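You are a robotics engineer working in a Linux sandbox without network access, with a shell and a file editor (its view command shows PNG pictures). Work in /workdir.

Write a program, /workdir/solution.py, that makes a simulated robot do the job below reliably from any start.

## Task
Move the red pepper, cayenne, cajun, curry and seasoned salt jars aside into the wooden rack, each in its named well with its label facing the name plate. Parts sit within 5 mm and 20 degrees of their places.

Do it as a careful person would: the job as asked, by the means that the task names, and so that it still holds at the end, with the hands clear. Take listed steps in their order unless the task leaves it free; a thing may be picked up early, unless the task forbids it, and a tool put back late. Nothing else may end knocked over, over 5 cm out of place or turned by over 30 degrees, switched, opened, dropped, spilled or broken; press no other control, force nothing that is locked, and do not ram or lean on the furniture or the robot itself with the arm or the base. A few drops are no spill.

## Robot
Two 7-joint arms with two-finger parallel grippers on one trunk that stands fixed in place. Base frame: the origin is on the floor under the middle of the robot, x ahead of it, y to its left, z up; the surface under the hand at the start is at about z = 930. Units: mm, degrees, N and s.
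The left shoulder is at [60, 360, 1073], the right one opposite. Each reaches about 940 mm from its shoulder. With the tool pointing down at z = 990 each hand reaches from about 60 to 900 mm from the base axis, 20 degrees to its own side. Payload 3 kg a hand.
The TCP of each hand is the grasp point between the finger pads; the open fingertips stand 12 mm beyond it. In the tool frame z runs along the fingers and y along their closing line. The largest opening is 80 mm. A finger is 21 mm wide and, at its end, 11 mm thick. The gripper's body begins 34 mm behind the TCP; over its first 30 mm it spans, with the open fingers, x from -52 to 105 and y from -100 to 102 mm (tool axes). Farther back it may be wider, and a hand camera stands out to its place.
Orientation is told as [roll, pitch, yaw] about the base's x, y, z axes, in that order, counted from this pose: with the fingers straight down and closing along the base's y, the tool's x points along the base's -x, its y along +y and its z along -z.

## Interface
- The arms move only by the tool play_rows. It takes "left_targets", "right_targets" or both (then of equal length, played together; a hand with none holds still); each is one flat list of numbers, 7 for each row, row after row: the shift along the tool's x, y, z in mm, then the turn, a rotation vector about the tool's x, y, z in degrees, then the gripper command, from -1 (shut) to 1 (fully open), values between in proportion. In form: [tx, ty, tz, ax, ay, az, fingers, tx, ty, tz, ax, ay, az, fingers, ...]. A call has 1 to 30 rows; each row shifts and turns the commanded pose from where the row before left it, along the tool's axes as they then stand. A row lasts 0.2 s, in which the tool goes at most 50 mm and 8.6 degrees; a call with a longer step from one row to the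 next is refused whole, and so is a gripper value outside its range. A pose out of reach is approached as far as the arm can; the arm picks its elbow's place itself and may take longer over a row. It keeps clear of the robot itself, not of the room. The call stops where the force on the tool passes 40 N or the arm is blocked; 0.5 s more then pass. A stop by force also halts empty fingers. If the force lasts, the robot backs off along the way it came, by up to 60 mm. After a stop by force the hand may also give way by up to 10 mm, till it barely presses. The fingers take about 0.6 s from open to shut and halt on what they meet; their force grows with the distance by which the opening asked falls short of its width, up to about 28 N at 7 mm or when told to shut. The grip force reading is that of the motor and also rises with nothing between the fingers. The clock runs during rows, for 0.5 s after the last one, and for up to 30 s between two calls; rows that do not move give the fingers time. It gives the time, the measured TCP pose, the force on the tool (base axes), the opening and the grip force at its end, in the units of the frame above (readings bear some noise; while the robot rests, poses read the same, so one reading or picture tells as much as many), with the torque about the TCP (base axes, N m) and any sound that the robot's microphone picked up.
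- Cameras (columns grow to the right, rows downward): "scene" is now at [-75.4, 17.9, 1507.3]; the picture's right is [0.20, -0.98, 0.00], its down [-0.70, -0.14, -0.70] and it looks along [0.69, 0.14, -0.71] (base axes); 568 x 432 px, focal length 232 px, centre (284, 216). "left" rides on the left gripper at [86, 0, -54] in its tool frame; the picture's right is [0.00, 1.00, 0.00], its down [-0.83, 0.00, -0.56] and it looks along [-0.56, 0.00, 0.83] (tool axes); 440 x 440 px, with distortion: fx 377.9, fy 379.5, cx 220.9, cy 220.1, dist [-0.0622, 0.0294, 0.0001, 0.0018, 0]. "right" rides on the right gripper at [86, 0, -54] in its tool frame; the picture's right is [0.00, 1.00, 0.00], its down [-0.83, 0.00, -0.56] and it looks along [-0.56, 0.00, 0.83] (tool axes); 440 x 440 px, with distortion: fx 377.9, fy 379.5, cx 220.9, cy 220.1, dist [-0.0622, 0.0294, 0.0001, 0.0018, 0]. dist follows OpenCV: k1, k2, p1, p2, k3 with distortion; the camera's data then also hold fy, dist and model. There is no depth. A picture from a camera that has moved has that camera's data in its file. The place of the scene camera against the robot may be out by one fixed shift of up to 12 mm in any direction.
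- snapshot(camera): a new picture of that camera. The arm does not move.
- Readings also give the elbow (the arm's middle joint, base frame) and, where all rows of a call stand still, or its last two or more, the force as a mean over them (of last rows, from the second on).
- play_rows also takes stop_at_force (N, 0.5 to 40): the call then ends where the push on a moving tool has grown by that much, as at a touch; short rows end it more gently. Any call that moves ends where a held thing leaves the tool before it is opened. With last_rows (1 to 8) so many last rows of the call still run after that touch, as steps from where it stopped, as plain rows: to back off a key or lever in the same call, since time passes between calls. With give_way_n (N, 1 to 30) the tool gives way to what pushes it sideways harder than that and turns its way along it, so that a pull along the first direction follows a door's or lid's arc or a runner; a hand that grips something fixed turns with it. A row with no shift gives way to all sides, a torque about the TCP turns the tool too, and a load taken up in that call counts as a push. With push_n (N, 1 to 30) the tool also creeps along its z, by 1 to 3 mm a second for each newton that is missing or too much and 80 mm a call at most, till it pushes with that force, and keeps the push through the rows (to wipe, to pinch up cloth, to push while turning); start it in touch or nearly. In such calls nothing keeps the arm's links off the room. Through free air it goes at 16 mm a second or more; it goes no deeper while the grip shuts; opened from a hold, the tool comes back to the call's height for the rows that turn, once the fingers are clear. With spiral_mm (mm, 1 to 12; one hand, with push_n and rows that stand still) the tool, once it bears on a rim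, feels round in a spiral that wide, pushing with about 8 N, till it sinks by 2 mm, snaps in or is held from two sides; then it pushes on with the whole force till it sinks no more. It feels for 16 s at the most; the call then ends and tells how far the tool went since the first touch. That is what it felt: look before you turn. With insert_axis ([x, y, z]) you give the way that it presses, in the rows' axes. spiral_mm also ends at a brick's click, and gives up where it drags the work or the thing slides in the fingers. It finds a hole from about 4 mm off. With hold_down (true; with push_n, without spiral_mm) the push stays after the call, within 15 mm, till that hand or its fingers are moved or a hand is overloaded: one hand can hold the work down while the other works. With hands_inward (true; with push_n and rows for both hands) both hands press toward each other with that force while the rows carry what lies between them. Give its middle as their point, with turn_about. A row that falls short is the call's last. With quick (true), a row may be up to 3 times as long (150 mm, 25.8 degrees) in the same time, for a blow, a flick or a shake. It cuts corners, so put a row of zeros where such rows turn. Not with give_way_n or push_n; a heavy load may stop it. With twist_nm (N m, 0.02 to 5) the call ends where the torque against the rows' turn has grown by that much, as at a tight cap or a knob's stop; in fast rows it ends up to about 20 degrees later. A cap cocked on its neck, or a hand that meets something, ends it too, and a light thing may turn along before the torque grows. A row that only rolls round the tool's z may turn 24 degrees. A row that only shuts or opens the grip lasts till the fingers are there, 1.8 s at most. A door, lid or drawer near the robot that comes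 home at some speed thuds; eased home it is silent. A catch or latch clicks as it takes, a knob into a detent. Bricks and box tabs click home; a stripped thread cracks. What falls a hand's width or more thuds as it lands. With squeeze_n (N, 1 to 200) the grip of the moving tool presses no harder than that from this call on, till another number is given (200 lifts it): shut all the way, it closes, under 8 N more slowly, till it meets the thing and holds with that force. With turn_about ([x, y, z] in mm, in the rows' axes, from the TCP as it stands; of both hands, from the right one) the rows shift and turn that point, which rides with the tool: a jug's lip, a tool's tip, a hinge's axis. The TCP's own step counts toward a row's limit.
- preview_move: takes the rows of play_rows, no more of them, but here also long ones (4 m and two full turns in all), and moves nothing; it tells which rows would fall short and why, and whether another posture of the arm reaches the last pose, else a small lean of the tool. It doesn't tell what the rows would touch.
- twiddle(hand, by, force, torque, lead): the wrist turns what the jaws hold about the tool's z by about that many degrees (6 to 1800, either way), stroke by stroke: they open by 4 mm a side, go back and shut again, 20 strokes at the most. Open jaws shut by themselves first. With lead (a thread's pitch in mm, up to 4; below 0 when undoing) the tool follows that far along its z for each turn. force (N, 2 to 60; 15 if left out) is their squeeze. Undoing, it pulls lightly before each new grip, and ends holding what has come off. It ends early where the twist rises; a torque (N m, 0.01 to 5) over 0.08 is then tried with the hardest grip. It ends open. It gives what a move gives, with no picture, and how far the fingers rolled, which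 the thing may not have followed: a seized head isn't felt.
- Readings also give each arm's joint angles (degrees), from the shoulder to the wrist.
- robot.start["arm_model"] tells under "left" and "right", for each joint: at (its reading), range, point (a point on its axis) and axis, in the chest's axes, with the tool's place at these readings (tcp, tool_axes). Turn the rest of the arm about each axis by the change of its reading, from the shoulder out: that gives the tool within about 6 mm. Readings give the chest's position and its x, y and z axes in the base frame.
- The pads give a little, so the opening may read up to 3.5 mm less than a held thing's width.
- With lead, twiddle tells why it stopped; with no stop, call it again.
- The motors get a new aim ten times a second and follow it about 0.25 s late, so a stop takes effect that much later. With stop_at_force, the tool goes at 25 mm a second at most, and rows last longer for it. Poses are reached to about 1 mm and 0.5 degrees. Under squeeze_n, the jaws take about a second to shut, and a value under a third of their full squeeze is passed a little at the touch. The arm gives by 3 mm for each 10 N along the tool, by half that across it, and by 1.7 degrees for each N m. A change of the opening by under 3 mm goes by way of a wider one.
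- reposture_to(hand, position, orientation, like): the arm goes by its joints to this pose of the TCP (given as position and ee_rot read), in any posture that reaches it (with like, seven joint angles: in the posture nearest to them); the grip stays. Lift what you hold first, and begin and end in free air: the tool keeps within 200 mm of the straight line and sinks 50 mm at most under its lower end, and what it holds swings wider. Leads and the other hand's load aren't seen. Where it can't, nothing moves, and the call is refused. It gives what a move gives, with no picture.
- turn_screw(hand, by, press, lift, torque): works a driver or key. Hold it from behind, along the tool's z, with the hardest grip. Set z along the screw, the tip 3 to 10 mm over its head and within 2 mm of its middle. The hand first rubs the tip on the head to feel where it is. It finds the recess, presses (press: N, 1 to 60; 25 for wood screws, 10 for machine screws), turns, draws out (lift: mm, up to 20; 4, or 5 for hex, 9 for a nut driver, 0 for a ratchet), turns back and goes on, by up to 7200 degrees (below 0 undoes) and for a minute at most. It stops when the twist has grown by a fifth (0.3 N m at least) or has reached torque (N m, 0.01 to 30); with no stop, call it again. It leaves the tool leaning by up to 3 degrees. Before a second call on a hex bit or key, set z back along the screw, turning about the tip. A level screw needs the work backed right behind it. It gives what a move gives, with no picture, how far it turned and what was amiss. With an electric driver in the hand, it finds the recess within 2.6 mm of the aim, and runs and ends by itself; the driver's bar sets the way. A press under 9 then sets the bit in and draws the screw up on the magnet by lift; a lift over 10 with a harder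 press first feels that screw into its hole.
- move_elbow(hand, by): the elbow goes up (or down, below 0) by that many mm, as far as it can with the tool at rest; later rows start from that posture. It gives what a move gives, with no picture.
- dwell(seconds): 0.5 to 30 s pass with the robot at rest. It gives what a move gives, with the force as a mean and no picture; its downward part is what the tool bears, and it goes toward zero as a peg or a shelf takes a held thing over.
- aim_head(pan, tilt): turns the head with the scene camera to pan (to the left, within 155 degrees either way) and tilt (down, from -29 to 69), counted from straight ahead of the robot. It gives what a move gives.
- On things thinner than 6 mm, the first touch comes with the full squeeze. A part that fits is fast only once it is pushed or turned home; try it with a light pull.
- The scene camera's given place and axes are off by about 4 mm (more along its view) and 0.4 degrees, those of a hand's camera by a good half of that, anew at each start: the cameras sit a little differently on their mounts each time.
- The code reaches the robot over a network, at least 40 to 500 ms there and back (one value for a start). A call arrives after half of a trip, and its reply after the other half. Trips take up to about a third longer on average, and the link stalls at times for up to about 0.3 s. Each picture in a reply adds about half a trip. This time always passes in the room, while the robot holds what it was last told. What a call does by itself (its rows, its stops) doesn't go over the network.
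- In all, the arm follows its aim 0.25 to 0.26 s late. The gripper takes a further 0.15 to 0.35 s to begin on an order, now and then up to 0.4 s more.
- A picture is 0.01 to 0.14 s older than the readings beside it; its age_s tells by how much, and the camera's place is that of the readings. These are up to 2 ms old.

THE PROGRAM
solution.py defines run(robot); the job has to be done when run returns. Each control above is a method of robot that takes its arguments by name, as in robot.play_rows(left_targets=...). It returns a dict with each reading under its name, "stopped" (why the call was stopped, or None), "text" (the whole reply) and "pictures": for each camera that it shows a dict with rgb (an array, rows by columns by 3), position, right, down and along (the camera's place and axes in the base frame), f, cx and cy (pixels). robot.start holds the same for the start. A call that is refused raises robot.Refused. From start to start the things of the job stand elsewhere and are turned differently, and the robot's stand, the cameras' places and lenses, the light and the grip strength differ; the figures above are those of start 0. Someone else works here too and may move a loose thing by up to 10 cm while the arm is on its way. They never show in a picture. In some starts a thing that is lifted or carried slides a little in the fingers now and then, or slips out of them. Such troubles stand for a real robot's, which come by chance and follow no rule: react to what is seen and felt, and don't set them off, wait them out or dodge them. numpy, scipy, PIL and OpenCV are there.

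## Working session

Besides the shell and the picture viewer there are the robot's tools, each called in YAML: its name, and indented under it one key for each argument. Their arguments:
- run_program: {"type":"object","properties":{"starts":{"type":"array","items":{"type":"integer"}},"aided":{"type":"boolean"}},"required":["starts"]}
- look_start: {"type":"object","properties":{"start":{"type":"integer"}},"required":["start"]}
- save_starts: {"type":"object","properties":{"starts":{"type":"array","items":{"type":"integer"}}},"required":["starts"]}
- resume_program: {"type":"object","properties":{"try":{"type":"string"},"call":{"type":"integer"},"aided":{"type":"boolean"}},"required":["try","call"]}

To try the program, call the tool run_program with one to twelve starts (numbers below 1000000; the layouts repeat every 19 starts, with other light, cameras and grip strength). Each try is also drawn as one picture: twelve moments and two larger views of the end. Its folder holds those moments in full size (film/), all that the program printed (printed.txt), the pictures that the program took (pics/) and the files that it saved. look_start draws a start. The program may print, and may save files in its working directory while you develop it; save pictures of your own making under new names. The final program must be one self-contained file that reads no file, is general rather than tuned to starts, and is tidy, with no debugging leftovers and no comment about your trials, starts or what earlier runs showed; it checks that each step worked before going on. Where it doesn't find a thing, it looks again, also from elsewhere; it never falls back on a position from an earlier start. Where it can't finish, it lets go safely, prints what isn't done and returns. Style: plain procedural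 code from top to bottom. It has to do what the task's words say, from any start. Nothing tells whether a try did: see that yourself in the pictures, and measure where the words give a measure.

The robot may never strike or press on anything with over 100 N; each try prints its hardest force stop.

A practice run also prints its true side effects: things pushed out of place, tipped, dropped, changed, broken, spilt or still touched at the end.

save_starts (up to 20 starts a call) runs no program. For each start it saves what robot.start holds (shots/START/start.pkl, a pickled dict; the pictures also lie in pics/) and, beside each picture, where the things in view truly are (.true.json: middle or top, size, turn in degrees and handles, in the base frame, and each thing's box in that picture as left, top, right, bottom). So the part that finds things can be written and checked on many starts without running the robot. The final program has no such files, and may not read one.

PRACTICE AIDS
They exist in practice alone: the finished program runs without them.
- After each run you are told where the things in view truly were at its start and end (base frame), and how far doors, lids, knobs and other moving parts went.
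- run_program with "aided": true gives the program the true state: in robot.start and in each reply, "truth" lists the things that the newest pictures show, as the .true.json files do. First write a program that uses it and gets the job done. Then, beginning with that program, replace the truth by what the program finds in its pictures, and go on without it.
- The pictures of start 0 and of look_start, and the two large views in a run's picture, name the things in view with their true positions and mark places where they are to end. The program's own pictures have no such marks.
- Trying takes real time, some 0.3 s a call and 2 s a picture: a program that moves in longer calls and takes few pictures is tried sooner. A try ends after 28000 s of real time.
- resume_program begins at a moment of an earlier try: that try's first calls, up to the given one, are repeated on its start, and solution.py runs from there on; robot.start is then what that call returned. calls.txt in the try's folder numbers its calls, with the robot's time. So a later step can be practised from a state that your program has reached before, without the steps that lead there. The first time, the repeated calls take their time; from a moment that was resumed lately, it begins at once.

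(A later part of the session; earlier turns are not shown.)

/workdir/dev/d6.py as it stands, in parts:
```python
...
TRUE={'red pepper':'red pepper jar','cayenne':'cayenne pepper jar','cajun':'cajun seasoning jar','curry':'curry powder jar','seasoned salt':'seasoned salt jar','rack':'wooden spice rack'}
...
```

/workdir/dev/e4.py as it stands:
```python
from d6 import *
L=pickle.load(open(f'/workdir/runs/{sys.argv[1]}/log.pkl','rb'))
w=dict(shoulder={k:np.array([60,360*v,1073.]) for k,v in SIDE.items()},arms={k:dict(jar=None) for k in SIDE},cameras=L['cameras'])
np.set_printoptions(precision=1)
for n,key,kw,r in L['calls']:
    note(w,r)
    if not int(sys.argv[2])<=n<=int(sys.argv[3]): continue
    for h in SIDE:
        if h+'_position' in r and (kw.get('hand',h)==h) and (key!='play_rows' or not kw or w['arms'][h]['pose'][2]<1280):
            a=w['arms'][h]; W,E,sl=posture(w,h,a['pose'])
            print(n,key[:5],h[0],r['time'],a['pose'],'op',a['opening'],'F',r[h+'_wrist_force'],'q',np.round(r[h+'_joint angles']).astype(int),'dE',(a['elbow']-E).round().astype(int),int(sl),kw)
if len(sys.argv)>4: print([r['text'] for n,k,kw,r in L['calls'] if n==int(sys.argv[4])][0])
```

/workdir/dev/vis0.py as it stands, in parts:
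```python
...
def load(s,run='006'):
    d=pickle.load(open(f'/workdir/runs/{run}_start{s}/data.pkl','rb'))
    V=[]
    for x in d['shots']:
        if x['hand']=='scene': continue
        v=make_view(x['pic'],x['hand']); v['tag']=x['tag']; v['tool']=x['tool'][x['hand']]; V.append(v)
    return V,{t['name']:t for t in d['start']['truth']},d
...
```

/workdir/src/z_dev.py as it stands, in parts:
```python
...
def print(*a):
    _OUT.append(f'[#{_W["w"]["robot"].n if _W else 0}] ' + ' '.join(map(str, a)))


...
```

View /workdir/dev/t.png

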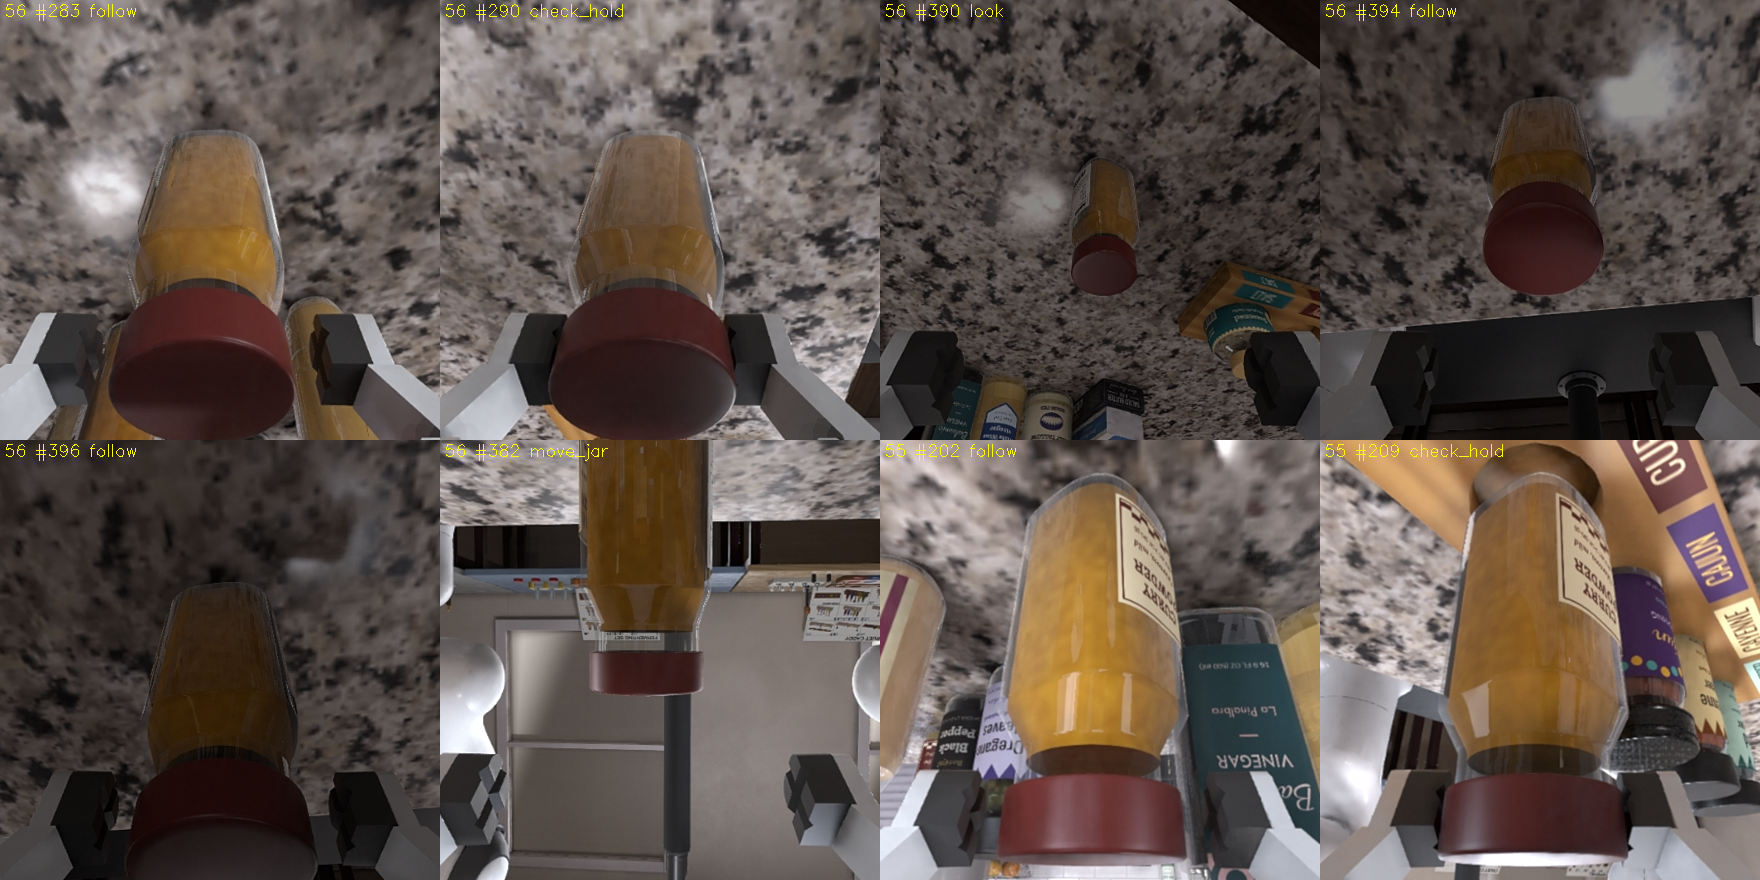

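```bash
cd /workdir && ls runs/012_start56 runs/012_start56/film | head -40; head -12 runs/012_start56/calls.txt; sed -n '378,395p' runs/012_start56/calls.txt; cd dev; python3 - <<'E'
from d6 import *
L=pickle.load(open('/workdir/runs/010_start56/log.pkl','rb'))
for v in L['views']:
    if 365<v['n']<400: print(v['n'],v['why'][-1],v['truth'][TRUE['curry']]['centre'],v['truth'][TRUE['curry']]['yaw'])
E
python3 e4.py 010_start56 377 386 | cut -c1-150
```

```text
runs/012_start56:
calls.txt
film
film.png
pics
printed.txt
probe.pkl
solution.py

runs/012_start56/film:
00_827s.png
01_868s.png
02_902s.png
03_927s.png
04_956s.png
05_983s.png
06_1017s.png
07_1047s.png
08_1076s.png
09_1102s.png
10_1154s.png
11_1201s.png
1 2.2 s play_rows
2 5.0 s play_rows
3 7.2 s play_rows
4 11.4 s play_rows
5 13.4 s play_rows
6 13.5 s snapshot
7 15.8 s play_rows
8 15.9 s snapshot
9 18.6 s play_rows
10 18.7 s snapshot
11 20.8 s play_rows
12 20.9 s snapshot
378 823.4 s play_rows
379 825.0 s play_rows
380 827.6 s play_rows
381 829.2 s play_rows
382 827.2 s snapshot
383 828.0 s play_rows
384 830.4 s play_rows
385 837.0 s play_rows
386 837.1 s snapshot
387 839.0 s play_rows
388 841.7 s play_rows
389 847.8 s play_rows
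390 848.8 s play_rows
391 851.4 s play_rows
392 853.2 s play_rows
393 857.1 s play_rows
394 858.1 s play_rows
395 860.3 s play_rows
366 follow [414.0, 21.0, 954.0] 173.0
368 pick_up [414.0, 21.0, 954.0] 173.0
370 check_hold [414.0, 21.0, 996.0] 171.0
373 check_hold [402.0, -1.0, 1027.0] 179.0
382 move_jar [402.0, 1.0, 985.0] 179.0
386 look [402.0, 1.0, 985.0] 179.0
390 look [402.0, 1.0, 985.0] 179.0
394 follow [402.0, 1.0, 985.0] 179.0
396 follow [402.0, 1.0, 985.0] 179.0
377 play_ r 820.6 [ 400.4   -1.5 1068.1  176.1   58.2] op 43.6 F [0.2, 0.2, -1.3] q [   6   22   30   99   26  107 -140] dE [ 24 -36  -5] 49 {'stop_at
378 play_ r 823.4 [ 400.    -0.9 1036.2  176.1   58.2] op 43.6 F [-0.1, -1.2, -0.1] q [   7   24   30  101   25  104 -141] dE [ 28 -40  -4] 47 {'stop_
379 play_ l 825.0 [ 368.4  570.7 1298.5    0.1    0.1] op 79.9 F [-0.2, -0.2, -0.1] q [ -3 -34 -21 115 -11  97 -22] dE [-39  77  -6] 74 {}
379 play_ r 825.0 [ 400.1   -0.9 1036.2  176.    58.2] op 52.6 F [-0.4, -0.7, -0.9] q [   7   24   30  101   25  104 -141] dE [ 28 -40  -4] 47 {}
380 play_ l 827.6 [ 368.4  570.8 1298.5    0.1    0.1] op 79.9 F [-0.7, -0.1, 0.5] q [ -3 -34 -21 115 -11  97 -22] dE [-39  77  -6] 74 {}
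380 play_ r 827.6 [ 451.5   -4.1 1067.2  176.1   58.2] op 52.6 F [0.4, -0.1, -0.3] q [   7   30   29   87   23  112 -138] dE [ 25 -43  -7] 49 {}
381 play_ l 829.2 [ 368.3  570.7 1298.5    0.1    0.1] op 79.9 F [-0.1, 0.6, 0.3] q [ -3 -34 -21 115 -11  97 -22] dE [-39  77  -6] 74 {}
381 play_ r 829.2 [ 451.5   -4.1 1067.3  176.1   58.2] op 79.9 F [0.3, -0.5, -1.0] q [   7   30   29   87   23  112 -138] dE [ 25 -43  -7] 49 {}
383 play_ l 836.9 [ 368.4  570.7 1298.5    0.1    0.1] op 79.9 F [0.0, 0.4, 1.0] q [ -3 -34 -21 115 -11  97 -22] dE [-39  77  -6] 74 {}
383 play_ r 836.9 [ 368.6 -569.5 1300.4    0.1   -0. ] op 79.9 F [-0.6, 0.0, -0.2] q [-58 -32  16 114   8  97 -43] dE [41 46 -4] 74 {}
384 play_ l 839.8 [ 350.3  349.6 1330.4    0.1    0.1] op 79.9 F [-0.1, -0.3, 0.2] q [  0 -42   1 118   1 104   1] dE [-1 -7  0] 32 {}
384 play_ r 839.8 [ 368.5 -569.6 1300.4    0.1   -0. ] op 79.9 F [-0.3, 0.1, 0.0] q [-58 -32  16 114   8  97 -44] dE [41 46 -4] 74 {}
385 play_ l 842.9 [ 268.3  182.6 1328.1   45.2    5.2] op 79.9 F [0.5, -0.2, 0.3] q [-11 -55  25 119  17 109  56] dE [ -88 -189  -40] 14 {}
385 play_ r 842.9 [ 368.5 -569.5 1300.4    0.1   -0. ] op 79.9 F [0.7, 0.5, -0.7] q [-58 -32  16 114   8  97 -43] dE [41 46 -4] 74 {}
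```

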